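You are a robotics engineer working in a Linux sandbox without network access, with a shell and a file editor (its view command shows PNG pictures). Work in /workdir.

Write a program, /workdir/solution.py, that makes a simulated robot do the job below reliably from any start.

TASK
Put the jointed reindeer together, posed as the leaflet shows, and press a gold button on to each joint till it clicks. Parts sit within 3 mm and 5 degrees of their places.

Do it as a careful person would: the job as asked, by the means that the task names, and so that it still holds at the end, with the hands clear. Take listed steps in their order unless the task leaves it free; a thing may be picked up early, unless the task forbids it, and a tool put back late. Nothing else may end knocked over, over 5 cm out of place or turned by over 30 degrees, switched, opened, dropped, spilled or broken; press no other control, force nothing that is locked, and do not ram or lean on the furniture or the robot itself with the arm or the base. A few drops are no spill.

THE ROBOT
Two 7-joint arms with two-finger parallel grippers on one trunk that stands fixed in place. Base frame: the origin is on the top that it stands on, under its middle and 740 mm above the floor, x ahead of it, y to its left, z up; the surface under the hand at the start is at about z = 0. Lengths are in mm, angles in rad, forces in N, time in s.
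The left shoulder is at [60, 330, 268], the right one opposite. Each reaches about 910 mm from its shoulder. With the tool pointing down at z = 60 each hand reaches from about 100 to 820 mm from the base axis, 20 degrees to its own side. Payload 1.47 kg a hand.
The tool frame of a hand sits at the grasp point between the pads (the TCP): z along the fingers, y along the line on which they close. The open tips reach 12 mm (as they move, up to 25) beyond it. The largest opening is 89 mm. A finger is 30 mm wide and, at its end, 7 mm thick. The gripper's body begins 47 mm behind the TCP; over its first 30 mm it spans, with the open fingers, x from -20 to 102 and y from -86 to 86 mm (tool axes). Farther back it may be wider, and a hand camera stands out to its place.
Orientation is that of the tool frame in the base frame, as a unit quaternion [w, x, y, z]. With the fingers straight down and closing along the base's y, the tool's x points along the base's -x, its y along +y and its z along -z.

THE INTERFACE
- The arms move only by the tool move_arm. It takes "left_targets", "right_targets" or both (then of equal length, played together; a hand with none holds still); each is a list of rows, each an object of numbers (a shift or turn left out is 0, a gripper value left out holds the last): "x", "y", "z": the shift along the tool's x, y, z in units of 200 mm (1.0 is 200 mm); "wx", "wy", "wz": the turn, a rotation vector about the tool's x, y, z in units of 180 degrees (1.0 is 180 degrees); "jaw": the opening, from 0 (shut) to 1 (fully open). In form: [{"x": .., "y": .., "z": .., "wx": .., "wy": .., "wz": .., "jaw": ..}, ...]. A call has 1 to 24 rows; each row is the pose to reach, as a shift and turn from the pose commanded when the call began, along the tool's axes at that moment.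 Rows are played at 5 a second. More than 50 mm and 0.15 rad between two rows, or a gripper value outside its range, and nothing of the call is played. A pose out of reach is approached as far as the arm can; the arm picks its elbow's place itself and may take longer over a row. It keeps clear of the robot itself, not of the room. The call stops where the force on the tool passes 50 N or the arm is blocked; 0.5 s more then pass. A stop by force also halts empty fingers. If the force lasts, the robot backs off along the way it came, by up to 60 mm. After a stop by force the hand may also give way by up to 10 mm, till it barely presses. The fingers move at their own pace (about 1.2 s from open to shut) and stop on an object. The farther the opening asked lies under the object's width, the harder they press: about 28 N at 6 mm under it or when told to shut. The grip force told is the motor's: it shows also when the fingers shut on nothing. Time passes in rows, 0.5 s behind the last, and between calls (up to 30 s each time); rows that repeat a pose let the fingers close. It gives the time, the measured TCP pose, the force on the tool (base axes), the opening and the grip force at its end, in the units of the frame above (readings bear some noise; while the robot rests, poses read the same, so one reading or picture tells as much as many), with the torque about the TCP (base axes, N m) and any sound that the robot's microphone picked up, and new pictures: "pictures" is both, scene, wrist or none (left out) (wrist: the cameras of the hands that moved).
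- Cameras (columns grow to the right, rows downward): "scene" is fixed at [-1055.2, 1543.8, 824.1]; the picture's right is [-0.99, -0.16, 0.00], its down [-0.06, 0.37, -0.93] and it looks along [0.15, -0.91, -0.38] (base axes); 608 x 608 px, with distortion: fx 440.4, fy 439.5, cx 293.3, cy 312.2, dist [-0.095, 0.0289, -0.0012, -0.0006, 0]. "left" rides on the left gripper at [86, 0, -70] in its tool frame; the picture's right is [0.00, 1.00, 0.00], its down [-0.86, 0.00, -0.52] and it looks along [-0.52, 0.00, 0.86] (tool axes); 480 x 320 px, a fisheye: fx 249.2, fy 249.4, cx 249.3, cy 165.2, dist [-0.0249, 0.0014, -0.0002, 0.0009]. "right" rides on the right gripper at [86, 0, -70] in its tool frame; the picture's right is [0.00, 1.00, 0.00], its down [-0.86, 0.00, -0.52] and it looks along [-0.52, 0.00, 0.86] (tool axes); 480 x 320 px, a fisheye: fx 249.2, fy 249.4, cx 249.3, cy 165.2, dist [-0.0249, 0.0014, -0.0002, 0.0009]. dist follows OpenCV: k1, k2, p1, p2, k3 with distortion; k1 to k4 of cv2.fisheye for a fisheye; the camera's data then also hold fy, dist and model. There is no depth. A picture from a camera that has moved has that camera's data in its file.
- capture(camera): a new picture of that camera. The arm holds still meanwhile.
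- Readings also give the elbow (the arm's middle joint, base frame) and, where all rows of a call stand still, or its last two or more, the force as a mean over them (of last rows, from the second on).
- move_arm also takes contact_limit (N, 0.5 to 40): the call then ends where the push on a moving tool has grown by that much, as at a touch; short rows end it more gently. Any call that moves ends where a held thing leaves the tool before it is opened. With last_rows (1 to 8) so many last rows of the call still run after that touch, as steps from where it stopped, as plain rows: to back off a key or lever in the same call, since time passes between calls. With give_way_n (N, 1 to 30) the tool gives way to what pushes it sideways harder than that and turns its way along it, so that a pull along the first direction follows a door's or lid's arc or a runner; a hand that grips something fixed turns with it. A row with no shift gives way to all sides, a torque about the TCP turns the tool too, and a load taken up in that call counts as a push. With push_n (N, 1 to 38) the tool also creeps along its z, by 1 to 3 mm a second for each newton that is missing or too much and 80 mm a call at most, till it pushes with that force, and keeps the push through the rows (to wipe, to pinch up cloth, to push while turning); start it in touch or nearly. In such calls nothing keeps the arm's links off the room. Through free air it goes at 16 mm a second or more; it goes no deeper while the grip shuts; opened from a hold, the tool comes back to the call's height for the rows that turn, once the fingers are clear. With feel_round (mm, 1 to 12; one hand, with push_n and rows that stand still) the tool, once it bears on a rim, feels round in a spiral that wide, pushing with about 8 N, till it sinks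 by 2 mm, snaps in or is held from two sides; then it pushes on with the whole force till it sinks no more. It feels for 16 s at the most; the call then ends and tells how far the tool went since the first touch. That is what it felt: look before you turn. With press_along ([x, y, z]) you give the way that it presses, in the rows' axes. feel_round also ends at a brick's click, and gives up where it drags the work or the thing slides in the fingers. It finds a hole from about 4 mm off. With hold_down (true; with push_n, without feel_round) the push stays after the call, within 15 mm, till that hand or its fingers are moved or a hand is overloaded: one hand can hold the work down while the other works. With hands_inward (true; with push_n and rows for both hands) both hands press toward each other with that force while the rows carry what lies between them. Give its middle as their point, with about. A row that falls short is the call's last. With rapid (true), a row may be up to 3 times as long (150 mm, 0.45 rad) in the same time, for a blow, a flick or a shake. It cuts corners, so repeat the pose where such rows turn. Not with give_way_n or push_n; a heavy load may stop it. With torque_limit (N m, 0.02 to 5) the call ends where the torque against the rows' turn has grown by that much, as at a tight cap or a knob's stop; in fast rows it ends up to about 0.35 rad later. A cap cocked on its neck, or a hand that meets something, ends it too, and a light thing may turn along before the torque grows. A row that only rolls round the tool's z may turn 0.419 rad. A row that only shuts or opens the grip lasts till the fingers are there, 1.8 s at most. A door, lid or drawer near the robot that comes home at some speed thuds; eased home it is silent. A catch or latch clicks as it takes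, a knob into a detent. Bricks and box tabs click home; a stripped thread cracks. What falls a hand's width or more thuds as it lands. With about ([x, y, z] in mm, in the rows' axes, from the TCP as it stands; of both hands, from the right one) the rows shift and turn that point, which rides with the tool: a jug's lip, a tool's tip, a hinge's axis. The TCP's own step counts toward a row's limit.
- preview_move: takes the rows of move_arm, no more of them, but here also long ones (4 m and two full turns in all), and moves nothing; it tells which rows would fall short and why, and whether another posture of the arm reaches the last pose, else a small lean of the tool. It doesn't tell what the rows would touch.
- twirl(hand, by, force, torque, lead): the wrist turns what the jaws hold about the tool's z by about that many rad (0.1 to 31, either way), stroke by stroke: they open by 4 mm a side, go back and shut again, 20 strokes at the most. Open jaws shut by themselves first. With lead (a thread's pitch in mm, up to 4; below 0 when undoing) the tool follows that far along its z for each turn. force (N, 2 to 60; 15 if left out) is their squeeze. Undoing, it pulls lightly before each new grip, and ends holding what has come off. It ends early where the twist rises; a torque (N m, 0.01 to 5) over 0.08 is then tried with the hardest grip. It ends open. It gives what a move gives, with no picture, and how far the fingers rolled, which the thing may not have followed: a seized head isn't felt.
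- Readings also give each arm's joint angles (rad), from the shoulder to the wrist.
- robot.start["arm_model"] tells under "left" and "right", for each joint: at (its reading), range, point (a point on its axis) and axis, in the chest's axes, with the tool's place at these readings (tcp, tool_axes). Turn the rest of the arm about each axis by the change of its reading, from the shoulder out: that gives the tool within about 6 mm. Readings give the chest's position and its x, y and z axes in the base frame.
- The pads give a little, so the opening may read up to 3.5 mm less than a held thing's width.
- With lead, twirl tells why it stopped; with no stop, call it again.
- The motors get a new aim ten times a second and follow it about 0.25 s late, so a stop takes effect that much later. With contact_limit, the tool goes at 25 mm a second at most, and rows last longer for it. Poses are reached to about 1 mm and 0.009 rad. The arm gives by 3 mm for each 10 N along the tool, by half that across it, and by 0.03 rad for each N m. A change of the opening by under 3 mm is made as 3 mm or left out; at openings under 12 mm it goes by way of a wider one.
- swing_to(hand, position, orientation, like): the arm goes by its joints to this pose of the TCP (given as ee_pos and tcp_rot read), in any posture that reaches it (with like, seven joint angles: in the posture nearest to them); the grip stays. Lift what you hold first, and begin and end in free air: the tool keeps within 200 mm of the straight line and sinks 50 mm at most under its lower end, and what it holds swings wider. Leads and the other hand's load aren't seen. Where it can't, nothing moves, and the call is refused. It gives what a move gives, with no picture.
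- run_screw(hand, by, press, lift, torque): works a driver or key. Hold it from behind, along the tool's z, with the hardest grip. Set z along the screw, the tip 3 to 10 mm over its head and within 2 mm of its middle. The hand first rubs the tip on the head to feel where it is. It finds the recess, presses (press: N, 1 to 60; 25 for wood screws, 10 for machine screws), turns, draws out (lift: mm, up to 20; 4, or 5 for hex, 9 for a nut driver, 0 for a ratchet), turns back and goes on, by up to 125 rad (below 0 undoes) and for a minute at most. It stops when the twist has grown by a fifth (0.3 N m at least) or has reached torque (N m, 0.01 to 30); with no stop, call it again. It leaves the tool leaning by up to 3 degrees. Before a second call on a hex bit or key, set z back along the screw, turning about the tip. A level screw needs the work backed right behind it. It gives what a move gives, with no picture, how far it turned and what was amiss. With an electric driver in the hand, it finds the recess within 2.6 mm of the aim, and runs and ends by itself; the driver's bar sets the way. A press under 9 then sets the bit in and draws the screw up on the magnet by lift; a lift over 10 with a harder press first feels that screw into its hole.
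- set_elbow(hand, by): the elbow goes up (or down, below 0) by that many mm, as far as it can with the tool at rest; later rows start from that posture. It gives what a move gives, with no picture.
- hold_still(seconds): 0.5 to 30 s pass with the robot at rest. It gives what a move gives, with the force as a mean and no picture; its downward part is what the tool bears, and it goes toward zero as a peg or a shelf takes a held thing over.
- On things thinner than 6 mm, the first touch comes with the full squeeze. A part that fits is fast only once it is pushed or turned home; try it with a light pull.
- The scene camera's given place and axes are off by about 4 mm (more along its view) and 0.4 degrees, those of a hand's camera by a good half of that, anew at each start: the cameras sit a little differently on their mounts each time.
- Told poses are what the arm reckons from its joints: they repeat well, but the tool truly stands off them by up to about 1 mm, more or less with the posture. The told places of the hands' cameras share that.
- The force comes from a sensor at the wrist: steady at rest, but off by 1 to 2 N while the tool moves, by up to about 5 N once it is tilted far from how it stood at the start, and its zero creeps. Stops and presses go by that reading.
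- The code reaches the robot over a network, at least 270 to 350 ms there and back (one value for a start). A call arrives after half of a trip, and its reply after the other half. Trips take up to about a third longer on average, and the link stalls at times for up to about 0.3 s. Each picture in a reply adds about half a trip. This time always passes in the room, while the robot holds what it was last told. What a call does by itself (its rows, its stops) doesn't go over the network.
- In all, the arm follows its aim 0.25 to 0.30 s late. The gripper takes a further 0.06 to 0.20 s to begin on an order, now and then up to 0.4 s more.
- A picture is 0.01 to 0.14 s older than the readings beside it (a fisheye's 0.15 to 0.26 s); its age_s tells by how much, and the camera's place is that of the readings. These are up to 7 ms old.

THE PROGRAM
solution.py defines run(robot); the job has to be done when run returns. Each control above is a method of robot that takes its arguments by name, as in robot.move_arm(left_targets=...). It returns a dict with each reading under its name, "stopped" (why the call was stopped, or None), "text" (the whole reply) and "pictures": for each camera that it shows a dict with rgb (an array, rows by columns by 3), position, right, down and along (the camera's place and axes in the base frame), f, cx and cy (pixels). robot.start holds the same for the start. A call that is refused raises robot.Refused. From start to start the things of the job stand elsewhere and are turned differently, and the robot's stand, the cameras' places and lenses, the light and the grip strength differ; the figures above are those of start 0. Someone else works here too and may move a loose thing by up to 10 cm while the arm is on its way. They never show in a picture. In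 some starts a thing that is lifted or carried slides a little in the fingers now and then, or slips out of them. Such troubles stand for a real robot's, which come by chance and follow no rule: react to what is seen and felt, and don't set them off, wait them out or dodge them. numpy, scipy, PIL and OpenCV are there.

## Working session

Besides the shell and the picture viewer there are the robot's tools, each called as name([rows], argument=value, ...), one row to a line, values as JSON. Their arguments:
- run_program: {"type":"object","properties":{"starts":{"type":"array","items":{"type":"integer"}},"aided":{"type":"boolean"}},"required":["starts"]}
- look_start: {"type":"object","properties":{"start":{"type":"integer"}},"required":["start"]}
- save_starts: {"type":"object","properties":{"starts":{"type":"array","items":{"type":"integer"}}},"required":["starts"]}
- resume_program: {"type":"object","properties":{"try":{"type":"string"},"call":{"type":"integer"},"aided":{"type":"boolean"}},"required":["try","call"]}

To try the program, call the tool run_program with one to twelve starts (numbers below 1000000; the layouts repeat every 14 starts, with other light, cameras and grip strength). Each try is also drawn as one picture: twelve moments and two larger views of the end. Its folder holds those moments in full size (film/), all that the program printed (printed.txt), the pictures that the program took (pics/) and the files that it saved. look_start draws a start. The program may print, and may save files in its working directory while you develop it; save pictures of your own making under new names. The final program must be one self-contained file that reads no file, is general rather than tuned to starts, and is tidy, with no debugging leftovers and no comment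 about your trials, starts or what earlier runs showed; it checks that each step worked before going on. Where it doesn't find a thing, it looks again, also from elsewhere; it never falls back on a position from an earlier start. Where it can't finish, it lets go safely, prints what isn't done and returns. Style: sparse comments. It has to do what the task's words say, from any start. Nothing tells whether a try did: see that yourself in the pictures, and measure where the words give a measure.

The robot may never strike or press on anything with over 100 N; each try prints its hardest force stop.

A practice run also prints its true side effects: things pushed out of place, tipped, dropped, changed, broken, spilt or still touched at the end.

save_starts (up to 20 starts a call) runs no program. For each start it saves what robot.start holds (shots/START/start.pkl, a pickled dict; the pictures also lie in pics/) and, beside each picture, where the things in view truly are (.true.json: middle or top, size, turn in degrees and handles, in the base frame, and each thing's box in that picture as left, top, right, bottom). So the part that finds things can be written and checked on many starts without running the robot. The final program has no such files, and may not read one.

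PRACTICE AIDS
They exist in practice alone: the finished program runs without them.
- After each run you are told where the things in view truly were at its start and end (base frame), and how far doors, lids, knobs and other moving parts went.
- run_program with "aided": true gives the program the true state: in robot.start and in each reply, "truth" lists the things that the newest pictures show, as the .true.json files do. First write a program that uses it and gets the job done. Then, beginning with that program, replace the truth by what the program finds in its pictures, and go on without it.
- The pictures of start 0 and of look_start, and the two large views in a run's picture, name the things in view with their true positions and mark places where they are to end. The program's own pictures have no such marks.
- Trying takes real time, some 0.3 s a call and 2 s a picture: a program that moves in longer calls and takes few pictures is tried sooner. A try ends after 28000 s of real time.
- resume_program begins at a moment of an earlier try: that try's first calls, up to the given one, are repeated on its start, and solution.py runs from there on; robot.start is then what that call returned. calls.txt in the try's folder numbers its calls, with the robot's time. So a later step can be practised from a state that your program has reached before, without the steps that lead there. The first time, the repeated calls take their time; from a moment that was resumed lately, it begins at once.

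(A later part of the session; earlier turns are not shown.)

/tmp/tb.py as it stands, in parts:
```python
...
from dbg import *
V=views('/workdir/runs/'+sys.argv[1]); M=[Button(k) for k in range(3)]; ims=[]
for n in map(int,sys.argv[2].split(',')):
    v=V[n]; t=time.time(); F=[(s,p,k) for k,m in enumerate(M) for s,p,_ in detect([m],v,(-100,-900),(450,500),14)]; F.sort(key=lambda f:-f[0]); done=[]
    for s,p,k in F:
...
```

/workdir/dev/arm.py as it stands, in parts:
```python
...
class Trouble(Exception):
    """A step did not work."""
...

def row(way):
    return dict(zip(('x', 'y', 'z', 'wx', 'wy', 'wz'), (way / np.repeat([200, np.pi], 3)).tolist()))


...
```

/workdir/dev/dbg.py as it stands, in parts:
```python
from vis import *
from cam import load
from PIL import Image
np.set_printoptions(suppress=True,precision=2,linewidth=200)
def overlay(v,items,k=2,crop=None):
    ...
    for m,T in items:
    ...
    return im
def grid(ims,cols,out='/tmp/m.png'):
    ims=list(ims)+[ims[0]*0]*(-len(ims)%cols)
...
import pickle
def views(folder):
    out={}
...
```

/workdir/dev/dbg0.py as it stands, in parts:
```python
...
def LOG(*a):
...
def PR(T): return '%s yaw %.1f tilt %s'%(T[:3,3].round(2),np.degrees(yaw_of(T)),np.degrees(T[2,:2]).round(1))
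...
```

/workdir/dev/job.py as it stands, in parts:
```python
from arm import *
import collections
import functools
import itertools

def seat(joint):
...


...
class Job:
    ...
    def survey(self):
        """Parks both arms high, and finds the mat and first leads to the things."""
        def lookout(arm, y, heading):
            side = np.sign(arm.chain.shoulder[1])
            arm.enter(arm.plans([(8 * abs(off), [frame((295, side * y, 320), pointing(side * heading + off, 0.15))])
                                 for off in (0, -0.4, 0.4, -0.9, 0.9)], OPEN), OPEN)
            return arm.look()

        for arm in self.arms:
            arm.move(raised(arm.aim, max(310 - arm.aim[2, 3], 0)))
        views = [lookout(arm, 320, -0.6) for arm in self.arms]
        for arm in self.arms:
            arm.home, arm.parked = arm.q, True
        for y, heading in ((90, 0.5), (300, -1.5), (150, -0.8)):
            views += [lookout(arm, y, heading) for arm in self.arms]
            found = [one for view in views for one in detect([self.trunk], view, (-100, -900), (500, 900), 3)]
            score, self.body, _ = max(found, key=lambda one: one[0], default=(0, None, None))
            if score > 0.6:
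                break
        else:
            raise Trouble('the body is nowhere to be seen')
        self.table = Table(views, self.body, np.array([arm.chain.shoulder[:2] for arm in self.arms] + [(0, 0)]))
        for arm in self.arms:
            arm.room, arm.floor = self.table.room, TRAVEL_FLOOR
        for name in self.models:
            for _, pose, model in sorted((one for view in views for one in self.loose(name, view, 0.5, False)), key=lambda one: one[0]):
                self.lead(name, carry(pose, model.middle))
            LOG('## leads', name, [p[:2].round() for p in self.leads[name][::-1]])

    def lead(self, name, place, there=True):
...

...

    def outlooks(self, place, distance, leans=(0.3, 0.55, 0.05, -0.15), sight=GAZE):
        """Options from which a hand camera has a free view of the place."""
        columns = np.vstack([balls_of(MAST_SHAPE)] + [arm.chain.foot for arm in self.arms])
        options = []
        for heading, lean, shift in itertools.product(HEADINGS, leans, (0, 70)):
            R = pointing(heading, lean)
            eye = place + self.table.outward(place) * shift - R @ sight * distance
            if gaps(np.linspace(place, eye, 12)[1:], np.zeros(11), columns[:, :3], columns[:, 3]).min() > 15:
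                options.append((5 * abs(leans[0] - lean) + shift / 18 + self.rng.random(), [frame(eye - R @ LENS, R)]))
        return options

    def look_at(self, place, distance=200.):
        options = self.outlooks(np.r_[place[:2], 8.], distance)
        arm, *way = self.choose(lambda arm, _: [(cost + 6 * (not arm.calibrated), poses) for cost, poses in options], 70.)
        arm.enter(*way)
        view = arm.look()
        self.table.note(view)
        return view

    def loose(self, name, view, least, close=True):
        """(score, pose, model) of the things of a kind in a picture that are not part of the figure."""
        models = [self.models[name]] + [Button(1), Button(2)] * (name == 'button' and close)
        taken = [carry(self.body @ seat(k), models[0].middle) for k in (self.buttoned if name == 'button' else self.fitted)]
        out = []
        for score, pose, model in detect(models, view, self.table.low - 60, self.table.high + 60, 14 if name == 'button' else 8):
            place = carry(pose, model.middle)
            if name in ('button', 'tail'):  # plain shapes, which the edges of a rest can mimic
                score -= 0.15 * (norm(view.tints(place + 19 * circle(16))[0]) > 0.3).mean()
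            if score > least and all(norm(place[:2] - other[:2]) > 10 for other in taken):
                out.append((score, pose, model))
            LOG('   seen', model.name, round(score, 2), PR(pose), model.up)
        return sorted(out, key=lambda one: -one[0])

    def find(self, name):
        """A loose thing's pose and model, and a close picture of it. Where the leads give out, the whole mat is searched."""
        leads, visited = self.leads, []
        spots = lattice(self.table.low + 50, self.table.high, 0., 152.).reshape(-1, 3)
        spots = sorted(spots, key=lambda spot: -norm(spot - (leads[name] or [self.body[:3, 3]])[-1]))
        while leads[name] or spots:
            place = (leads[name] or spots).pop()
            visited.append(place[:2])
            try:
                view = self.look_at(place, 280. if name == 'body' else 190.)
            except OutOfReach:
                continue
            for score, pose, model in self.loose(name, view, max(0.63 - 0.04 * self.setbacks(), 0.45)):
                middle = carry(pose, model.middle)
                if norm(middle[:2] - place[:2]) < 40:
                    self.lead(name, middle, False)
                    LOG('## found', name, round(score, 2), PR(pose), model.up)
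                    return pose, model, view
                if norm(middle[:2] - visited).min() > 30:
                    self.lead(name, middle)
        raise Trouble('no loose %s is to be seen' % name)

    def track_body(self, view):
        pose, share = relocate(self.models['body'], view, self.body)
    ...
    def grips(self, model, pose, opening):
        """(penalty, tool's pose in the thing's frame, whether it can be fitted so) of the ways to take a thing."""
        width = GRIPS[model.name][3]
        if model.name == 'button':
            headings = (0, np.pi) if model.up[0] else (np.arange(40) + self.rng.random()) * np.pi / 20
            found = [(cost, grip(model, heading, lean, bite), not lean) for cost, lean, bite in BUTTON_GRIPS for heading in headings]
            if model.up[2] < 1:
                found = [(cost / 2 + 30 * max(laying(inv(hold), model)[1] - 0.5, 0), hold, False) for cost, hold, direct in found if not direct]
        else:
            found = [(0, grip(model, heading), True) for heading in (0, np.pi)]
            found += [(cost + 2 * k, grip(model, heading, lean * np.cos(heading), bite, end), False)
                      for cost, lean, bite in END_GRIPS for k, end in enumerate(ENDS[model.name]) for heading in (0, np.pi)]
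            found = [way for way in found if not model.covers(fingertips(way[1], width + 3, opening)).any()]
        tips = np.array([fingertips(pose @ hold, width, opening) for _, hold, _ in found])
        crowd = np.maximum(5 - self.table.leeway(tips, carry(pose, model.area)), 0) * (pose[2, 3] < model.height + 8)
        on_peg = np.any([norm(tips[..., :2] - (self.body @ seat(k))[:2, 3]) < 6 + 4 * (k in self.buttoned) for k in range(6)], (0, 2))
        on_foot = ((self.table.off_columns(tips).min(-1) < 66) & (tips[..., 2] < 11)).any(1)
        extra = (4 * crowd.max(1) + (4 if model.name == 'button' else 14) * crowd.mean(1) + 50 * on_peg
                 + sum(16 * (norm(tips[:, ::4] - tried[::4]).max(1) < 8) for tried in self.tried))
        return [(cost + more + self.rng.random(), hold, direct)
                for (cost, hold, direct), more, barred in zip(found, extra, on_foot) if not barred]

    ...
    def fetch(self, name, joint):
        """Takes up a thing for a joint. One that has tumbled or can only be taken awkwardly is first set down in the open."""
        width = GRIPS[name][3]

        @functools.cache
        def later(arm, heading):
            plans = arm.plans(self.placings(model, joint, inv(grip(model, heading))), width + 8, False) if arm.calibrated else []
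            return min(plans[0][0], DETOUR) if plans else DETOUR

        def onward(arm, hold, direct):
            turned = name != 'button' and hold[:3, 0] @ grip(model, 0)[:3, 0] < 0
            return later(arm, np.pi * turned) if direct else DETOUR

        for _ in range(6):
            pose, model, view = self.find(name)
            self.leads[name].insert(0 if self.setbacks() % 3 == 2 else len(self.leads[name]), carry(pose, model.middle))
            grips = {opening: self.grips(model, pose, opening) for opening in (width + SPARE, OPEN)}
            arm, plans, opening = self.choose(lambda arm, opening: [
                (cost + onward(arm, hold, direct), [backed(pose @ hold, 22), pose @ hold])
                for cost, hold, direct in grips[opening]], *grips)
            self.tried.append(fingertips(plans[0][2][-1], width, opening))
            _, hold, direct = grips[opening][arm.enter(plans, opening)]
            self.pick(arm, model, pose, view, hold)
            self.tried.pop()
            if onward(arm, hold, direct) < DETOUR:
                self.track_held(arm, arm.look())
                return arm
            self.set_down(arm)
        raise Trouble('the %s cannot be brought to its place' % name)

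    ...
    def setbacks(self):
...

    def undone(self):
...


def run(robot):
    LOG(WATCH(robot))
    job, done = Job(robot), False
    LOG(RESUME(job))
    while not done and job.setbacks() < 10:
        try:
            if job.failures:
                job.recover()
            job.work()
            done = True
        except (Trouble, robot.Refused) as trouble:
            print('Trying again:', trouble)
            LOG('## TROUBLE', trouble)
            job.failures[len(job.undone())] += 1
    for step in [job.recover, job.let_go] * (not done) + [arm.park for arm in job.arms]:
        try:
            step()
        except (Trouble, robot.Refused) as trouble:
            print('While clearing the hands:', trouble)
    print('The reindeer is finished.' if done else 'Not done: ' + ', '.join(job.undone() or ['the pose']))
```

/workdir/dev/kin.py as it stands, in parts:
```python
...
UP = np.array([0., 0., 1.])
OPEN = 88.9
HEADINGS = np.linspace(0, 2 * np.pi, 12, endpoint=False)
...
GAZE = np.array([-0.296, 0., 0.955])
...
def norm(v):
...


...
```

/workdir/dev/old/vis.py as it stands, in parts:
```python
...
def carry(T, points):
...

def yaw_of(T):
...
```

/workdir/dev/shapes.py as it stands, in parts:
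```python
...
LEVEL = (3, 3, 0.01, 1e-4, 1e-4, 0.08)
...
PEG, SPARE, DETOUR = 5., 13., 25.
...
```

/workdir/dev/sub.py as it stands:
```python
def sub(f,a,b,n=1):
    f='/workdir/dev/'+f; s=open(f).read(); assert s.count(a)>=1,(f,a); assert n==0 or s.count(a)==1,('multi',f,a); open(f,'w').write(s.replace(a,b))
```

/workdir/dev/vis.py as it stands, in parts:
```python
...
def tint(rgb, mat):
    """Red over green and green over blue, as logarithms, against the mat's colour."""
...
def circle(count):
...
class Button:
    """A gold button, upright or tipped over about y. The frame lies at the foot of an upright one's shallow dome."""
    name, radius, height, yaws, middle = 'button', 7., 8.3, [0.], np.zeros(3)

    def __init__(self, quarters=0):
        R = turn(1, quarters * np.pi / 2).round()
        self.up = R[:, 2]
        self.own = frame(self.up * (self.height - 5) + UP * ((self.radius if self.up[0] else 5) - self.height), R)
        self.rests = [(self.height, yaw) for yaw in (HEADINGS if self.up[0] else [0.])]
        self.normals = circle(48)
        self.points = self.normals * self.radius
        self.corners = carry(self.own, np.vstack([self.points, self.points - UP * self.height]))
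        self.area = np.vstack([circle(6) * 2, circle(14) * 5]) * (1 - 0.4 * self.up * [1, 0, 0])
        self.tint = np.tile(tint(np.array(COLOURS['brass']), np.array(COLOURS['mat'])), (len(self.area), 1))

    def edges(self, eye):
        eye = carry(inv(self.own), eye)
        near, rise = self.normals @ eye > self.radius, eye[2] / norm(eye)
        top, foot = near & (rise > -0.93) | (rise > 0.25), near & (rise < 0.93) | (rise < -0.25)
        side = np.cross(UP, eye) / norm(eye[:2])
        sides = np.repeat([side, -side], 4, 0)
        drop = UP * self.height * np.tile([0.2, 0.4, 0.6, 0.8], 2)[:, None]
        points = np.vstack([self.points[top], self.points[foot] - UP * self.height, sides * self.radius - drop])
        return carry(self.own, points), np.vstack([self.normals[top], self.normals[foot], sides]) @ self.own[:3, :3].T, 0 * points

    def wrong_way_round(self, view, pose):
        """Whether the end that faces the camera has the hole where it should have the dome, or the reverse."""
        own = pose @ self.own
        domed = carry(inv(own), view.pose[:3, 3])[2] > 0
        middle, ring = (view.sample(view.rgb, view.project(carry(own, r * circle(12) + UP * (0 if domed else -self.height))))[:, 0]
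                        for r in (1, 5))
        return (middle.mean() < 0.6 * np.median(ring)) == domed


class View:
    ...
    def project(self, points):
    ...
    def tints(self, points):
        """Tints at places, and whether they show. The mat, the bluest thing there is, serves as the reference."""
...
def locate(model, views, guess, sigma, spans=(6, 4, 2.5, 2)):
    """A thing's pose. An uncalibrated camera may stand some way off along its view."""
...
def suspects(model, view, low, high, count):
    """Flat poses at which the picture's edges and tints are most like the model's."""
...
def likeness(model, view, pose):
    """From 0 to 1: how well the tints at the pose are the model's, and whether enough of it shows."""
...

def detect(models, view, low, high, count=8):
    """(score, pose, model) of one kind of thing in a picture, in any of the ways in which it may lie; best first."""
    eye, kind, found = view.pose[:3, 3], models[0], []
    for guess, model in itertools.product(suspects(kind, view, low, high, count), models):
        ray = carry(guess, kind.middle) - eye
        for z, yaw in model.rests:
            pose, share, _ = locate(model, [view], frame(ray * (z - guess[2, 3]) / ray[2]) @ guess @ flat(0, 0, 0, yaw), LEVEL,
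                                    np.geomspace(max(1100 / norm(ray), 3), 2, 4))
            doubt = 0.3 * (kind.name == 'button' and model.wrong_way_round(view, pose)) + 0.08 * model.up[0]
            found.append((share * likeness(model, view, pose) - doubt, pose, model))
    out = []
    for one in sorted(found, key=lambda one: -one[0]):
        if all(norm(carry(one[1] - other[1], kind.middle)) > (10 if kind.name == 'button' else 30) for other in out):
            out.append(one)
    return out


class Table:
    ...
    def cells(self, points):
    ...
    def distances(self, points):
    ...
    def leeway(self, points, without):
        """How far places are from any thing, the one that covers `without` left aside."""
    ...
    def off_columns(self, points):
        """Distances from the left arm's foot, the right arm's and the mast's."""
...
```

```bash
cd /workdir/dev; cat /tmp/fake/3/things.txt; echo; grep "## mat" /tmp/fake/3/log.txt; grep -n -E "NOROUTE" /tmp/fake/3/log.txt | cut -c1-140; grep -n -E "(swing|move) \[ *-[4-9][0-9]" /tmp/fake/3/log.txt | cut -c1-160
```

```text
body [ 191. -386.] -108
hind leg [178. -46.] -73
hind leg [ 211. -155.] -73
foreleg [ 194. -101.] -73
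foreleg [ 228. -210.] -73
tail [ 193. -590.] -69
head [ 211. -659.] -69
button [  96. -607.] -118
button [  -3. -226.] -112
button [ 105. -661.] -124
button [  -7. -132.] -104
button [   9. -523.] -127
button [  8. -88.] -98
   5   18 ## mat [ -40. -812.] [380.  48.] [4.371408860521164, 5.341242132416392] 0.3124318634375785
749:  89  374 NOROUTE 36.0 45 [ 0.35  0.41  1.85  2.72  2.47 -0.66  0.98] [-1.8   0.46  1.85  2.73  2.41 -0.69 -0.59]
750:  95  374 NOROUTE 36.0 45 [ 0.35  0.41  1.85  2.72  2.47 -0.66  0.98] [-1.8   0.46  1.85  2.73  2.41 -0.69 -1.11]
751: 100  374 NOROUTE 36.0 45 [ 0.35  0.41  1.85  2.72  2.47 -0.66  0.98] [-1.79  0.46  1.85  2.73  2.41 -0.69 -1.63]
752: 106  374 NOROUTE 36.0 45 [ 0.35  0.41  1.85  2.72  2.47 -0.66  0.98] [-1.79  0.47  1.85  2.73  2.4  -0.7  -2.15]
904: 145  452 NOROUTE 36.0 - [-1.94 -0.62 -1.47  2.59  2.4  -1.12  0.36] [ 1.23  0.51  1.25  2.58  2.5  -0.97 -2.7 ]
905: 156  452 NOROUTE 36.0 - [-1.94 -0.62 -1.47  2.59  2.4  -1.12  0.36] [ 1.31  0.38  1.07  2.56  2.69 -0.89 -2.81]
906: 173  452 NOROUTE 36.0 - [-1.94 -0.62 -1.47  2.59  2.4  -1.12  0.36] [ 1.14  0.48  1.2   2.56  2.62 -0.92 -2.63]
907: 196  452 NOROUTE 36.0 - [-1.94 -0.62 -1.47  2.59  2.4  -1.12  0.36] [ 1.15  0.54  1.29  2.59  2.52 -0.97 -2.59]
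924: 226  466 NOROUTE 36.0 45 [ 1.23  0.51  1.25  2.58  2.5  -0.97 -2.7 ] [ 0.08  0.8   1.05  2.08  2.45 -1.22 -2.61]
925: 234  466 NOROUTE 36.0 45 [ 1.23  0.51  1.25  2.58  2.5  -0.97 -2.7 ] [ 0.23  0.68  0.84  2.05  2.61 -1.13 -2.78]
926: 240  466 NOROUTE 36.0 45 [ 1.23  0.51  1.25  2.58  2.5  -0.97 -2.7 ] [ 0.48  0.74  0.71  1.85  2.69 -1.18 -2.76]
380:  57  184 right swing [ -95. -178.  106.] [-1.93 -0.76 -1.28  2.76  2.08 -1.21 -0.25] dq 0.0 clr 40 
381:  57  185 right move [ -67.3 -166.5  105.7] err [0. 0. 0.] f [0 0 0] w 70.0 clr 49 
386:  58  187 right move [ -95.  -178.   105.7] err [ 0. -0. -0.] f [0 0 0] w 70.0 clr 40 
389:  58  189 right move [ -97.9 -277.8  105.7] err [0. 0. 0.] f [0 0 0] w 70.0 clr 37 
521:  66  261 right swing [ -49. -561.  106.] [-1.7  -0.36 -0.44  2.73  0.    1.   -2.61] dq 0.0 clr 85 
522:  66  262 right move [ -49.  -560.6  105.7] err [-0.  0. -0.] f [0 0 0] w 70.0 clr 85 
529:  68  264 right move [ -49.  -560.6  105.7] err [-0.  0.  0.] f [0 0 0] w 27.0 clr 85 
731:  84  360 right swing [ -45. -147.  110.] [ 2.31 -0.12  0.09  2.59  2.86 -0.75  1.06] dq 0.0 clr 55 
734:  84  363 right swing [ -50. -122.   75.] [ 0.53  0.4   1.87  2.67  2.39 -0.7   1.09] dq 0.0 clr 49 
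893: 125  448 right swing [ -76. -198.  106.] [-1.93 -0.62 -1.46  2.59  2.4  -1.13  0.36] dq 0.0 clr 34 
894: 125  449 right move [ -64.9 -226.2  105.7] err [ 0. -0.  0.] f [0 0 0] w 70.0 clr 41 
901: 134  451 right move [ -76.3 -198.4  105.7] err [ 0. -0.  0.] f [0 0 0] w 70.0 clr 35 
902: 134  452 right move [ -76.3 -198.4  105.7] err [ 0. -0.  0.] f [0 0 0] w 27.0 clr 35 
```

```bash
cd /workdir/dev; awk '/## pick/{f=1} /## thread|## found/{f=0} f&&/swing|pick/' /tmp/fake/3/log.txt | cut -c1-120 | sed -n '20,70p'
```

```text
  65  239 ## pick head [ 0.19 -0.04 -0.  ] yaw -0.0 tilt [-0. -0.] 1.0 [ 8.   16.6  21.37] yaw -115.8 tilt [0. 0.]
  65  246 right swing [ 280. -480.   61.] [-0.56 -0.36 -0.05  2.95 -0.04  0.55 -2.77] dq 0.0 clr 45 
  68  269 ## pick button [-0.09  0.15 -0.  ] yaw 0.0 tilt [ 0. -0.] 1.0 [ 0.    0.   19.16] yaw -63.2 tilt [0. 0.]
  68  277 right swing [ 193. -512.   64.] [ 0.78 -0.69 -1.39  2.7   2.18 -0.86 -1.58] dq 0.0 clr 89 
  68  278 right swing [ 310. -347.   63.] [ 1.76 -0.72 -1.49  2.62  2.14 -0.9  -0.44] dq 0.0 clr 48 
  72  300 ## pick button [ 0.   -0.11 -0.  ] yaw 0.0 tilt [-0.  0.] 1.0 [ 0.    0.   19.16] yaw 110.8 tilt [0. 0.]
  73  308 right swing [ 270. -466.   63.] [ 1.26 -0.76 -1.48  2.62  2.11 -0.93  1.28] dq 0.0 clr 71 
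  77  329 ## pick button [ 0.01 -0.06 -0.  ] yaw 0.0 tilt [-0. -0.] 1.0 [ 0.    0.   19.16] yaw 161.7 tilt [0. 0.]
  77  337 right swing [ 274. -343.   63.] [ 1.65 -0.76 -1.35  2.75  2.12 -0.91 -0.09] dq 0.0 clr 76 
  84  366 ## pick button [ 0.04 -0.06 -0.  ] yaw 0.0 tilt [0. 0.] 1.0 [ 0.    0.   19.16] yaw -76.5 tilt [0. 0.]
 107  375 right swing [  -1. -120.   77.] [ 0.06  0.44  2.07  2.74  2.45 -0.65  0.88] dq 0.0 clr 29 
 107  376 right swing [  57. -106.   85.] [-0.28  0.45  2.16  2.75  2.43 -0.65  0.66] dq 0.0 clr 25 
 107  377 right swing [ 227. -194.   74.] [-1.04  0.45  2.01  2.74  2.42 -0.67  0.04] dq 0.0 clr 35 
 107  378 right swing [ 260. -375.   63.] [-1.8   0.46  1.85  2.73  2.41 -0.69 -0.59] dq 0.0 clr 36 
 118  400 ## pick button [-0.07 -0.08 -0.  ] yaw 0.0 tilt [-0. -0.] 1.0 [-0.01  0.36 20.4 ] yaw -89.2 tilt [-14.2   0. ]
 118  408 right swing [240. -68.  65.] [-0.45  0.59  1.61  2.53  2.19 -0.6   0.32] dq 0.0 clr 76 
 119  414 right swing [209. -15. 106.] [ 0.51  0.69  1.07  2.    2.34 -1.23 -0.09] dq 0.0 clr 54 
 122  420 ## pick button [ 0.08  0.03 -0.  ] yaw 0.0 tilt [ 0. -0.] 1.0 [ 0.    0.   19.16] yaw -84.8 tilt [0. 0.]
 122  428 right swing [ 302. -191.   62.] [-0.64  0.51  1.4   2.45  2.4  -0.76  0.89] dq 0.0 clr 72 
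 122  429 right swing [ 301. -317.   64.] [-1.31  0.52  1.62  2.59  2.37 -0.75  1.73] dq 0.0 clr 66 
 122  430 right swing [ 246. -419.   63.] [-1.98  0.53  1.84  2.74  2.33 -0.74  2.57] dq 0.0 clr 36 
 217  459 ## pick button [-0.03 -0.   -0.  ] yaw 0.0 tilt [ 0. -0.] 1.0 [-3.89  2.22 21.41] yaw 150.3 tilt [-23.4   0. ]
 245  467 right swing [  58. -176.   67.] [ 1.01  0.31  1.22  2.69  2.49 -0.89 -0.91] dq 0.0 clr 47 
 245  468 right swing [135. -71. 177.] [ 1.66 -0.49  0.44  2.9   2.25 -0.65 -0.09] dq 0.0 clr 37 
 245  469 right swing [ 246. -143.  138.] [ 1.16 -0.21  0.48  2.85  2.16 -0.71  0.03] dq 0.0 clr 43 
 245  470 right swing [ 252. -130.   66.] [ 1.07  0.22  0.26  2.49  2.39 -0.71  2.49] dq 0.0 clr 51 
 246  476 right swing [312.  56.  96.] [ 1.03  0.11  0.2   2.5   1.54 -0.14  2.56] dq 0.0 clr 69 
 246  477 right swing [237.  86. 108.] [0.99 0.01 0.13 2.5  0.68 0.43 2.63] dq 0.0 clr 111 
 246  478 right swing [256. -71. 106.] [ 0.96 -0.09  0.06  2.5  -0.18  1.    2.71] dq 0.0 clr 109 
 251  484 ## pick button [ 0.03  0.05 -0.  ] yaw 0.0 tilt [-0. -0.] 1.0 [ 0.    0.   19.16] yaw -104.4 tilt [0. 0.]
 259  492 right swing [286. -60.  96.] [ 1.08 -0.31 -0.22  2.9   0.64  0.24  2.65] dq 0.0 clr 64 
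 259  493 right swing [326. -83. 110.] [ 1.23 -0.3  -0.28  2.88  1.37 -0.06  2.62] dq 0.0 clr 51 
 259  494 right swing [ 305. -191.  104.] [ 1.33 -0.31 -0.27  2.88  2.05 -0.48  2.7 ] dq 0.0 clr 61 
 259  495 right swing [ 253. -453.   80.] [ 1.13 -0.69 -1.23  2.78  2.09 -0.92  2.59] dq 0.0 clr 77 
 259  496 right swing [ 237. -453.   63.] [ 1.12 -0.81 -1.36  2.76  2.09 -0.95  2.47] dq 0.0 clr 82 
```

```bash
cd /workdir/dev; python3 /tmp/tb.py 031_start99 826,830,844,848,858,862,873,877 1 276,30
```

```text
826 3.8; 830 3.8; 844 3.9; 848 3.2; 858 3.6; 862 3.7; 873 3.7; 877 3.6; 
```

View /tmp/m.png

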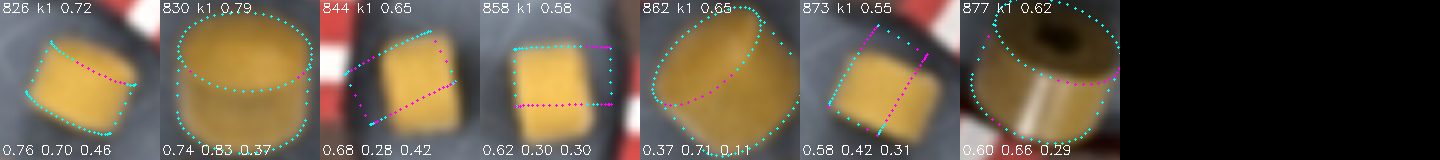

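```bash
cd /workdir/dev; cat > /tmp/ed.py <<'EOF'
import sys; sys.path.insert(0,'/workdir/dev')
from sub import sub
sub('vis.py','''    name, radius, height, yaws, middle = 'button', 7., 8.3, [0.], np.zeros(3)
''','''    name, radius, height, middle, ring = 'button', 7., 8.3, np.zeros(3), circle(48)
''')
sub('vis.py','''        self.rests = [(self.height, yaw) for yaw in (HEADINGS if self.up[0] else [0.])]
        self.normals = circle(48)
        self.points = self.normals * self.radius
        self.corners = carry(self.own, np.vstack([self.points, self.points - UP * self.height]))
        self.area = np.vstack([circle(6) * 2, circle(14) * 5]) * (1 - 0.4 * self.up * [1, 0, 0])
''','''        self.top, self.foot = self.ring * self.radius, self.ring * self.radius - UP * self.height
        self.corners = carry(self.own, np.vstack([self.top, self.foot]))
        self.points, self.normals, self.yaws, self.rests = self.top, self.ring, [0.], [(self.height, 0.)]
        if self.up[0]:
            square = self.ring / np.abs(self.ring).max(1, keepdims=True)
            self.points, self.normals, self.yaws = square * (4.7, self.radius, 0), np.trunc(square), HEADINGS / 2
            self.rests.append((self.height, np.pi))
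        self.area = np.vstack([self.points[::8] * 0.3, self.points[::3] * 0.78])
''')
sub('vis.py','near, rise = self.normals @ eye','near, rise = self.ring @ eye')
sub('vis.py','''        points = np.vstack([self.points[top], self.points[foot] - UP * self.height, sides * self.radius - drop])
        return carry(self.own, points), np.vstack([self.normals[top], self.normals[foot], sides])''','''        points = np.vstack([self.top[top], self.foot[foot], sides * self.radius - drop])
        return carry(self.own, points), np.vstack([self.ring[top], self.ring[foot], sides])''')
sub('vis.py','''    for guess, model in itertools.product(suspects(kind, view, low, high, count), models):
        ray = carry(guess, kind.middle) - eye
        for z, yaw in model.rests:
''','''    for model in models:
        for guess, (z, yaw) in itertools.product(suspects(model, view, low, high, count), model.rests):
            ray = carry(guess, kind.middle) - eye
''')
EOF
python3 /tmp/ed.py;  python3 /tmp/tb.py 031_start99 826,830,844,848,858,862,873,877 1 276,30; cp /tmp/m.png /tmp/m1.png; python3 /tmp/tb.py 030_start10 101,135,165,208,249,252,211; python3 -c "
from PIL import Image; import numpy as np
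Image.fromarray(np.vstack([np.array(Image.open(f)) for f in ('/tmp/m1.png','/tmp/m.png')])).save('/tmp/m.png')"
```

```text
826 1.5; 830 1.2; 844 1.8; 848 1.3; 858 1.7; 862 1.3; 873 1.7; 877 1.3; 101 1.6; 135 1.5; 165 1.7; 208 1.8; 249 1.3; 252 1.4; 211 0.8; 
```

View /tmp/m.png

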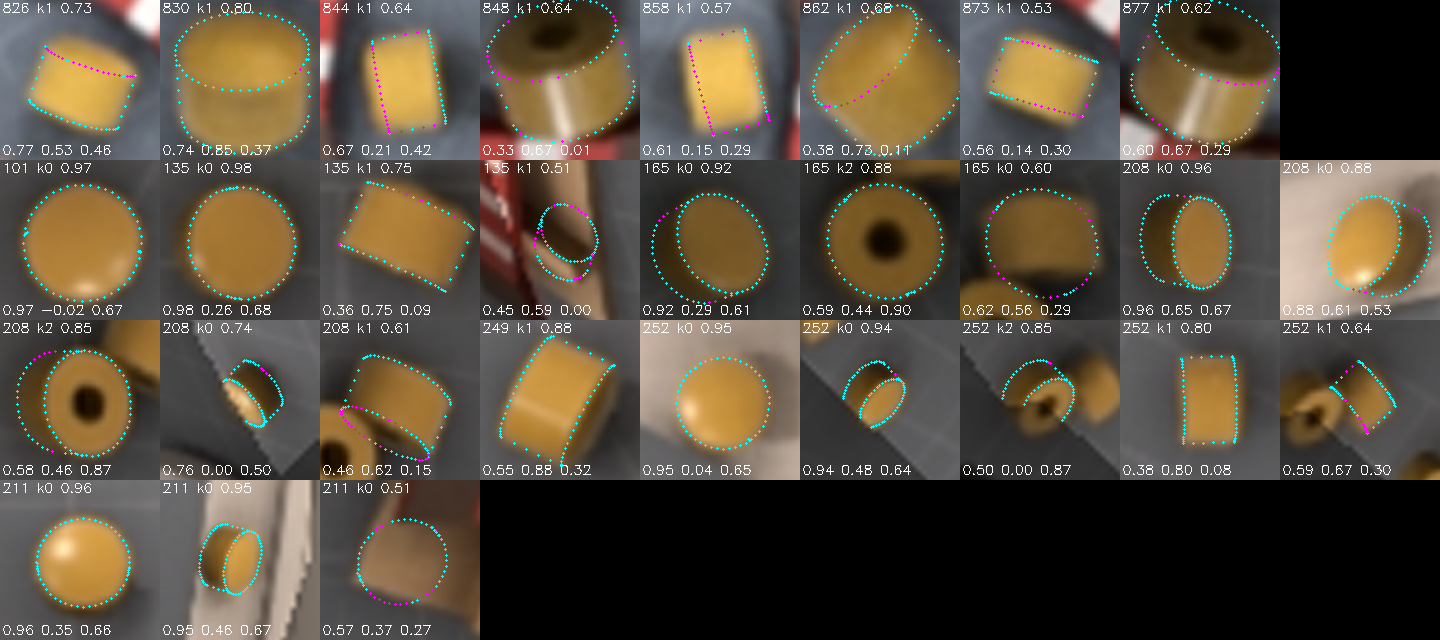

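```bash
cd /workdir/dev; cat > /tmp/ed.py <<'EOF'
import sys; sys.path.insert(0,'/workdir/dev')
from sub import sub
sub('vis.py','''        domed = carry(inv(own), view.pose[:3, 3])[2] > 0
''','''        eye = carry(inv(own), view.pose[:3, 3])
        domed = eye[2] > 0
''')
sub('vis.py','return (middle.mean() < 0.6 * np.median(ring)) == domed','return abs(eye[2]) > 0.15 * norm(eye) and (middle.mean() < 0.6 * np.median(ring)) == domed')
sub('vis.py','''def detect(models, view, low, high, count=8):
    """(score, pose, model) of one kind of thing in a picture, in any of the ways in which it may lie; best first."""
    eye, kind, found = view.pose[:3, 3], models[0], []
''','''def detect(models, views, low, high, count):
    """(score, pose, model) of one kind of thing, in any of the ways in which it may lie; best first.

    They are sought in the first picture and checked in the others."""
    view, kind, found = views[0], models[0], []
''')
sub('vis.py','ray = carry(guess, kind.middle) - eye','ray = carry(guess, kind.middle) - view.pose[:3, 3]')
sub('vis.py','''            doubt = 0.3 * (kind.name == 'button' and model.wrong_way_round(view, pose)) + 0.08 * model.up[0]
''','''            if len(views) > 1:
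                pose, share, _ = locate(model, views, pose, LEVEL, (3, 2))
            doubt = 0.3 * (kind.name == 'button' and any(model.wrong_way_round(one, pose) for one in views))
            doubt += 0.08 * model.up[0] / len(views) ** 2
''')
EOF
python3 /tmp/ed.py; sed -i 's/detect(\[m\],v,/detect([m],[v],/' /tmp/tb.py; cat > /tmp/tb2.py <<'EOF'
import sys,time; sys.path.insert(0,'/workdir/dev')
from dbg import *
V=views('/workdir/runs/'+sys.argv[1]); M=[Button(k) for k in range(3)]
for pr in sys.argv[2:]:
    a,b=map(int,pr.split(','))
    for s,p,m in detect(M,[V[a]],(-100,-900),(450,500),14):
        if s<0.5: break
        c=p[:2,3]; out=[]
        for m2 in M:
            F=[f for f in detect([m2],[V[b],V[a]],c-30,c+30,4) if norm(f[1][:2,3]-c)<10]
            out.append('%.2f/%d'%(F[0][0],np.degrees(yaw_of(F[0][1]))) if F else '-')
        print(a,b,c.round(),'%.2f k%d'%(s,M.index(m)),out)
EOF
python3 /tmp/tb2.py 031_start99 826,830 844,848 858,862 873,877 826,877 873,830 844,830; python3 /tmp/tb2.py 030_start10 165,208 165,252 135,252 135,208 208,211 249,252 211,208
```

```text
826 830 [ 186. -153.] 0.92 k0 ['-', '-', '-']
826 830 [ 223. -106.] 0.90 k0 ['0.51/0', '0.38/41', '0.21/0']
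826 830 [ 222. -142.] 0.86 k0 ['-', '-', '-']
826 830 [220. -58.] 0.85 k0 ['0.48/0', '0.34/15', '0.25/0']
826 830 [277.  31.] 0.77 k0 ['0.60/0', '0.81/-52', '0.37/0']
844 848 [276.  31.] 0.67 k0 ['0.29/0', '0.67/-50', '-0.09/0']
844 848 [208.  -6.] 0.57 k0 ['0.28/0', '0.24/119', '0.00/0']
858 862 [220. -59.] 0.87 k0 ['0.39/0', '0.28/-25', '0.10/0']
858 862 [178. -24.] 0.83 k0 ['0.37/0', '-', '0.13/0']
858 862 [276.  30.] 0.61 k0 ['0.35/0', '0.65/-54', '0.01/0']
165 208 [ 345. -104.] 0.92 k0 ['0.94/0', '0.64/90', '0.64/0']
165 208 [347. -46.] 0.90 k2 ['0.56/0', '0.19/-91', '0.90/0']
165 208 [354. -58.] 0.62 k0 ['0.51/0', '0.41/-24', '0.22/0']
165 252 [ 345. -104.] 0.92 k0 ['0.89/0', '0.54/137', '0.60/0']
165 252 [347. -46.] 0.90 k2 ['0.52/0', '0.56/168', '0.83/0']
165 252 [354. -58.] 0.62 k0 ['0.54/0', '0.74/160', '0.09/0']
135 252 [ 345. -105.] 0.98 k0 ['0.92/0', '0.51/135', '0.31/0']
135 252 [355. -59.] 0.79 k1 ['0.51/0', '0.83/158', '0.23/0']
135 252 [215. 164.] 0.59 k1 ['-', '-', '-']Traceback (most recent call last):
  File "/tmp/tb2.py", line 10, in <module>
    F=[f for f in detect([m2],[V[b],V[a]],c-30,c+30,4) if norm(f[1][:2,3]-c)<10]
                  ~~~~~~^^^^^^^^^^^^^^^^^^^^^^^^^^^^^^
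  File "/workdir/dev/vis.py", line 291, in detect
    for guess, (z, yaw) in itertools.product(suspects(model, view, low, high, count), model.rests):
                                             ~~~~~~~~^^^^^^^^^^^^^^^^^^^^^^^^^^^^^^^
  File "/workdir/dev/vis.py", line 248, in suspects
    grid = lattice(np.maximum(low, eye[:2] - 1.8 * eye[2]), np.minimum(high, eye[:2] + 1.8 * eye[2]), 10.)
  File "/workdir/dev/vis.py", line 241, in lattice
    x, y = np.mgrid[low[0]:high[0]:cell, low[1]:high[1]:cell]
           ~~~~~~~~^^^^^^^^^^^^^^^^^^^^^^^^^^^^^^^^^^^^^^^^^^
    nn = _nx.indices(size, typ)
    res = empty((N,) + dimensions, dtype=dtype)
ValueError: negative dimensions are not allowed
Traceback (most recent call last):
  File "/tmp/tb2.py", line 10, in <module>
    F=[f for f in detect([m2],[V[b],V[a]],c-30,c+30,4) if norm(f[1][:2,3]-c)<10]
                  ~~~~~~^^^^^^^^^^^^^^^^^^^^^^^^^^^^^^
  File "/workdir/dev/vis.py", line 291, in detect
    for guess, (z, yaw) in itertools.product(suspects(model, view, low, high, count), model.rests):
                                             ~~~~~~~~^^^^^^^^^^^^^^^^^^^^^^^^^^^^^^^
  File "/workdir/dev/vis.py", line 248, in suspects
    grid = lattice(np.maximum(low, eye[:2] - 1.8 * eye[2]), np.minimum(high, eye[:2] + 1.8 * eye[2]), 10.)
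  File "/workdir/dev/vis.py", line 241, in lattice
    x, y = np.mgrid[low[0]:high[0]:cell, low[1]:high[1]:cell]
           ~~~~~~~~^^^^^^^^^^^^^^^^^^^^^^^^^^^^^^^^^^^^^^^^^^
ValueError: negative dimensions are not allowed
```

```bash
cd /workdir/dev; cat > /tmp/ed.py <<'EOF'
import sys; sys.path.insert(0,'/workdir/dev')
from sub import sub
sub('vis.py','''    x, y = np.mgrid[low[0]:high[0]:cell, low[1]:high[1]:cell]
''','''    x, y = np.meshgrid(np.arange(low[0], high[0], cell), np.arange(low[1], high[1], cell), indexing='ij')
''')
sub('arm.py','''def row(way):''','''class Missing(Trouble):
    """A search of the whole mat found nothing."""


def row(way):''')
sub('job.py','detect([self.trunk], view,','detect([self.trunk], [view],')
sub('job.py','self.loose(name, view, 0.5, False)','self.loose(name, [view], 0.5, False)')
sub('job.py','''    def outlooks(self, place, distance, leans=(0.3, 0.55, 0.05, -0.15), sight=GAZE):''','''    def outlooks(self, place, distance, leans, sight=GAZE):''')
sub('job.py','''    def look_at(self, place, distance=200.):
        options = self.outlooks(np.r_[place[:2], 8.], distance)
''','''    def look_at(self, place, distance, leans=(0.3, 0.55, 0.05, -0.15)):
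        options = self.outlooks(np.r_[place[:2], 8.], distance, leans)
''')
sub('job.py','''    def loose(self, name, view, least, close=True):
        """(score, pose, model) of the things of a kind in a picture that are not part of the figure."""''','''    def loose(self, name, views, least, close=True):
        """(score, pose, model) of the things of a kind in the pictures that are not part of the figure."""''')
sub('job.py','detect(models, view, self','detect(models, views, self')
sub('job.py','norm(view.tints(place + 19','norm(views[0].tints(place + 19')
sub('job.py','''            try:
                view = self.look_at(place, 280. if name == 'body' else 190.)
            except OutOfReach:
                continue
            for score, pose, model in self.loose(name, view, max(0.63 - 0.04 * self.setbacks(), 0.45)):
                middle = carry(pose, model.middle)
                if norm(middle[:2] - place[:2]) < 40:
                    self.lead(name, middle, False)
                    LOG('## found', name, round(score, 2), PR(pose), model.up)
                    return pose, model, view
                if norm(middle[:2] - visited).min() > 30:
                    self.lead(name, middle)
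        raise Trouble('no loose %s is to be seen' % name)
''','''            with contextlib.suppress(OutOfReach):
                view = self.look_at(place, 280. if name == 'body' else 190.)
                for score, pose, model in self.loose(name, [view], least - 0.1 * (name == 'button')):
                    middle = carry(pose, model.middle)
                    if norm(middle[:2] - place[:2]) < 40:
                        self.lead(name, middle, False)
                        if name == 'button' and score < 0.85:
                            score, pose, model = self.second_look(middle, view)
                        LOG('## found', name, round(score, 2), PR(pose), model and model.up)
                        if score > least:
                            return pose, model, view
                    elif score > least and norm(middle[:2] - visited).min() > 30:
                        self.lead(name, middle)
        raise Missing('no loose %s is to be seen' % name)

    def second_look(self, place, earlier):
        """Tells from a slanting view whether there is a button at a place, and which way up."""
        views = [self.look_at(place, 140., (-0.15, 0.05, 0.3)), earlier]
        return next((one for one in self.loose('button', views, 0.) if norm(one[1][:3, 3] - place) < 12), (0., np.eye(4), None))
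''')
sub('job.py','''        leads, visited = self.leads, []
''','''        leads, visited, least = self.leads, [], max(0.63 - 0.04 * self.setbacks(), 0.45)
''')
sub('job.py','import collections\n','import collections\nimport contextlib\n')
sub('job.py','''        crowd = np.maximum(5 - self.table.leeway(tips, carry(pose, model.area)), 0) * (pose[2, 3] < model.height + 8)
        on_peg = np.any([norm(tips[..., :2] - (self.body @ seat(k))[:2, 3]) < 6 + 4 * (k in self.buttoned) for k in range(6)], (0, 2))
''','''        built = carry(self.body, np.vstack([self.trunk.area] + [self.limbs[k] for k in self.fitted]))
        free = np.minimum(self.table.leeway(tips, carry(pose, model.area)), self.table.distances(built)[self.table.cells(tips)])
        crowd = np.maximum(5 - free, 0) * (tips[..., 2] < 9)
        on_peg = np.any([(norm(tips[..., :2] - (self.body @ seat(k))[:2, 3]) < 6 + more) & (tips[..., 2] < 16 + more)
                         for k in range(6) for more in [4 * (k in self.buttoned)]], (0, 2))
''')
sub('job.py','''            grips = {opening: self.grips(model, pose, opening) for opening in (width + SPARE, OPEN)}
''','''            openings = [width + SPARE] + [OPEN] * int(self.table.off_columns(pose[:3, 3]).min() < 140)
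            grips = {opening: self.grips(model, pose, opening) for opening in openings}
''')
sub('job.py','''job.failures[len(job.undone())] += 1''','''job.failures[len(job.undone())] += 3 if isinstance(trouble, Missing) else 1''')
EOF
python3 /tmp/ed.py; cd ../runs; grep -h "## found button" 02[6-9]*/log.txt | awk '{print $6}' | sort | uniq -c | tr '\n' ';'
```

```text
      1 0.7;      4 0.72;      1 0.73;      4 0.74;      8 0.75;      3 0.76;      3 0.77;      6 0.78;      3 0.79;      2 0.8;      3 0.82;      1 0.83;      1 0.84;      4 0.93;     23 0.94;     29 0.95;     24 0.96;      9 0.97;      2 0.98;
```

```bash
cd /workdir/dev; cat > /tmp/ed.py <<'EOF'
import sys; sys.path.insert(0,'/workdir/dev')
from sub import sub
sub('job.py','''        free = np.minimum(self.table.leeway(tips, carry(pose, model.area)), self.table.distances(built)[self.table.cells(tips)])
        crowd = np.maximum(5 - free, 0) * (tips[..., 2] < 9)
''','''        crowd = np.maximum((5 - self.table.leeway(tips, carry(pose, model.area))) * (pose[2, 3] < model.height + 8),
                           (5 - self.table.distances(built)[self.table.cells(tips)]) * (tips[..., 2] < 9)).clip(0)
''')
EOF
python3 /tmp/ed.py; cd ../runs; grep "## found button" 02[6-9]*/log.txt | awk '$7<0.86' | cut -c1-100 | head -50
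```

```text
027_start11/log.txt:  46  245 ## found button 0.75 [  56.94 -224.32    8.3 ] yaw -0.0 tilt [-0.  0.]
027_start11/log.txt:  55  297 ## found button 0.8 [ -11.11 -209.94    8.3 ] yaw -0.0 tilt [-0. -0.]
027_start11/log.txt:  72  433 ## found button 0.82 [  92.03 -243.8     8.3 ] yaw 0.0 tilt [ 0. -0.]
027_start12/log.txt:  48  286 ## found button 0.74 [ 78.57 183.17   8.3 ] yaw 0.0 tilt [-0. -0.]
027_start12/log.txt:  53  326 ## found button 0.77 [ 34.79 222.96   8.3 ] yaw 0.0 tilt [ 0. -0.]
027_start12/log.txt:  95  517 ## found button 0.78 [  33.45 -208.09    8.3 ] yaw -0.0 tilt [ 0. -0.]
027_start13/log.txt:  74  423 ## found button 0.77 [   8.92 -237.15    8.3 ] yaw 0.0 tilt [0. 0.]
027_start20/log.txt:  44  249 ## found button 0.82 [  90.09 -257.38    8.3 ] yaw -0.0 tilt [-0.  0.]
027_start20/log.txt:  53  309 ## found button 0.74 [ 20.08 -74.66   8.3 ] yaw -0.0 tilt [-0. -0.]
027_start20/log.txt:  62  339 ## found button 0.79 [  95.68 -182.41    8.3 ] yaw -0.0 tilt [ 0. -0.]
027_start20/log.txt:  85  490 ## found button 0.74 [ 25.26 256.65   8.3 ] yaw 0.0 tilt [-0. -0.]
027_start22/log.txt:  44  257 ## found button 0.78 [  20.89 -257.98    8.3 ] yaw -0.0 tilt [0. 0.]
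027_start22/log.txt:  85  323 ## found button 0.8 [   8.82 -220.03    8.3 ] yaw 0.0 tilt [-0.  0.]
027_start22/log.txt: 102  350 ## found button 0.76 [   8.98 -220.12    8.3 ] yaw 0.0 tilt [ 0. -0.]
027_start22/log.txt: 115  376 ## found button 0.76 [   9.61 -220.52    8.3 ] yaw 0.0 tilt [ 0. -0.]
027_start22/log.txt: 167  711 ## found button 0.72 [ 13.23 117.43   8.3 ] yaw 0.0 tilt [-0.  0.]
027_start9/log.txt:  51  266 ## found button 0.72 [  57.32 -220.58    8.3 ] yaw 0.0 tilt [ 0. -0.]
028_start22/log.txt:  67  279 ## found button 0.75 [  4.61 163.02   8.3 ] yaw 0.0 tilt [0. 0.]
028_start22/log.txt: 130  324 ## found button 0.72 [ 13.01 116.42   8.3 ] yaw 0.0 tilt [0. 0.]
028_start22/log.txt: 150  464 ## found button 0.79 [  21.52 -258.72    8.3 ] yaw 0.0 tilt [-0. -0.]
028_start22/log.txt: 166  491 ## found button 0.77 [  20.   -159.83    8.3 ] yaw 0.0 tilt [0. 0.]
028_start24/log.txt:  69  243 ## found button 0.75 [  75.34 -221.98    8.3 ] yaw 0.0 tilt [0. 0.]
028_start24/log.txt:  81  295 ## found button 0.75 [  46.64 -175.59    8.3 ] yaw 0.0 tilt [-0. -0.]
028_start24/log.txt:  85  331 ## found button 0.75 [  32.33 -131.34    8.3 ] yaw 0.0 tilt [0. 0.]
028_start24/log.txt:  96  409 ## found button 0.75 [163.09 277.63   8.3 ] yaw 0.0 tilt [-0.  0.]
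028_start24/log.txt: 106  462 ## found button 0.78 [139.6  241.74   8.3 ] yaw 0.0 tilt [ 0. -0.]
028_start26/log.txt:  83  287 ## found button 0.73 [  77.32 -210.22    8.3 ] yaw 0.0 tilt [-0. -0.]
028_start26/log.txt: 109  383 ## found button 0.76 [  33.1  -208.41    8.3 ] yaw 0.0 tilt [-0.  0.]
028_start26/log.txt: 116  426 ## found button 0.72 [ 33.67 222.24   8.3 ] yaw 0.0 tilt [-0. -0.]
028_start26/log.txt: 143  530 ## found button 0.78 [ 77.35 183.35   8.3 ] yaw -0.0 tilt [-0. -0.]
028_start33/log.txt:  86  344 ## found button 0.84 [ 78.1  214.93   8.3 ] yaw 0.0 tilt [0. 0.]
028_start33/log.txt:  93  399 ## found button 0.83 [ 36.68 247.18   8.3 ] yaw 0.0 tilt [-0. -0.]
028_start33/log.txt: 134  488 ## found button 0.79 [ -17.04 -105.68    8.3 ] yaw 0.0 tilt [-0. -0.]
029_start104/log.txt:  78  275 ## found button 0.78 [  90.26 -257.31    8.3 ] yaw -0.0 tilt [-0.  0.
029_start104/log.txt: 103  383 ## found button 0.78 [ 24.98 214.68   8.3 ] yaw 0.0 tilt [ 0. -0.]
029_start104/log.txt: 113  420 ## found button 0.7 [ 25.38 257.29   8.3 ] yaw 0.0 tilt [-0. -0.]
029_start105/log.txt: 105  366 ## found button 0.74 [ -12.38 -244.23    8.3 ] yaw 0.0 tilt [-0.  0.]
029_start107/log.txt:  95  316 ## found button 0.75 [  57.5 -220.5    8.3] yaw 0.0 tilt [ 0. -0.]
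029_start107/log.txt: 115  387 ## found button 0.75 [  33.03 -174.63    8.3 ] yaw 0.0 tilt [ 0. -0.]
029_start98/log.txt: 145  435 ## found button 0.82 [  92.56 -208.8     8.3 ] yaw 0.0 tilt [ 0. -0.]
```

```bash
cd /workdir/dev; cat > /tmp/tb3.py <<'EOF'
import sys,time,re,glob; sys.path.insert(0,'/workdir/dev')
from dbg import *
ims=[]; M=[Button(k) for k in range(3)]
for d in sorted(glob.glob('/workdir/runs/02[89]*')):
    L=[l for l in open(d+'/log.txt') if '## found button' in l and float(l.split()[5])<.86]
    if not L: continue
    V=views(d)
    for l in L[:3]:
        n=int(l.split()[1]); c=np.array(re.search(r'\[(.*?)\]',l).group(1).split(),float); v=V[n]
        s,p,m=[f for f in detect(M[:1],[v],c[:2]-40,c[:2]+40,6) if norm(f[1][:3,3]-c)<5][0]
        o=max([f[0] for f in detect(M[1:],[v],c[:2]-40,c[:2]+40,6) if norm(f[1][:3,3]-c)<9]+[0])
        print(d[-10:],n,'%.2f like %.2f other %.2f'%(s,likeness(m,v,p),o), v.tints(carry(p,m.area))[0].mean(0), m.tint[0])
        im=overlay(v,[(m,p)],5); u=(v.project(p[:3,3])*5).astype(int); ims.append(np.pad(im,((80,80),(80,80),(0,0)))[u[1]:u[1]+160,u[0]:u[0]+160].copy())
grid(ims,9)
EOF
python3 /tmp/tb3.py
```

```text
28_start22 279 0.96 like 0.96 other 0.66 [0.27 0.64] [0.33 0.65]
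28_start22 324 0.94 like 0.94 other 0.65 [0.27 0.66] [0.33 0.65]
28_start22 464 0.97 like 0.97 other 0.66 [0.27 0.64] [0.33 0.65]
28_start24 243 0.96 like 0.96 other 0.65 [0.27 0.64] [0.33 0.65]
28_start24 295 0.96 like 0.96 other 0.66 [0.27 0.63] [0.33 0.65]
28_start24 331 0.95 like 0.95 other 0.66 [0.27 0.62] [0.33 0.65]
28_start26 287 0.95 like 0.95 other 0.65 [0.27 0.63] [0.33 0.65]
28_start26 383 0.96 like 0.96 other 0.66 [0.27 0.66] [0.33 0.65]
28_start26 426 0.95 like 0.95 other 0.66 [0.27 0.63] [0.33 0.65]
28_start33 344 0.95 like 0.95 other 0.66 [0.27 0.58] [0.33 0.65]
28_start33 399 0.94 like 0.96 other 0.62 [0.28 0.67] [0.33 0.65]
28_start33 488 0.96 like 0.96 other 0.65 [0.29 0.69] [0.33 0.65]
9_start104 275 0.96 like 0.96 other 0.66 [0.27 0.63] [0.33 0.65]
9_start104 383 0.95 like 0.95 other 0.66 [0.26 0.63] [0.33 0.65]
9_start104 420 0.95 like 0.95 other 0.66 [0.26 0.63] [0.33 0.65]
9_start105 366 0.97 like 0.97 other 0.67 [0.27 0.64] [0.33 0.65]
9_start107 316 0.95 like 0.95 other 0.66 [0.26 0.64] [0.33 0.65]
9_start107 387 0.95 like 0.95 other 0.66 [0.26 0.65] [0.33 0.65]
29_start98 435 0.96 like 0.96 other 0.67 [0.26 0.63] [0.33 0.65]
```

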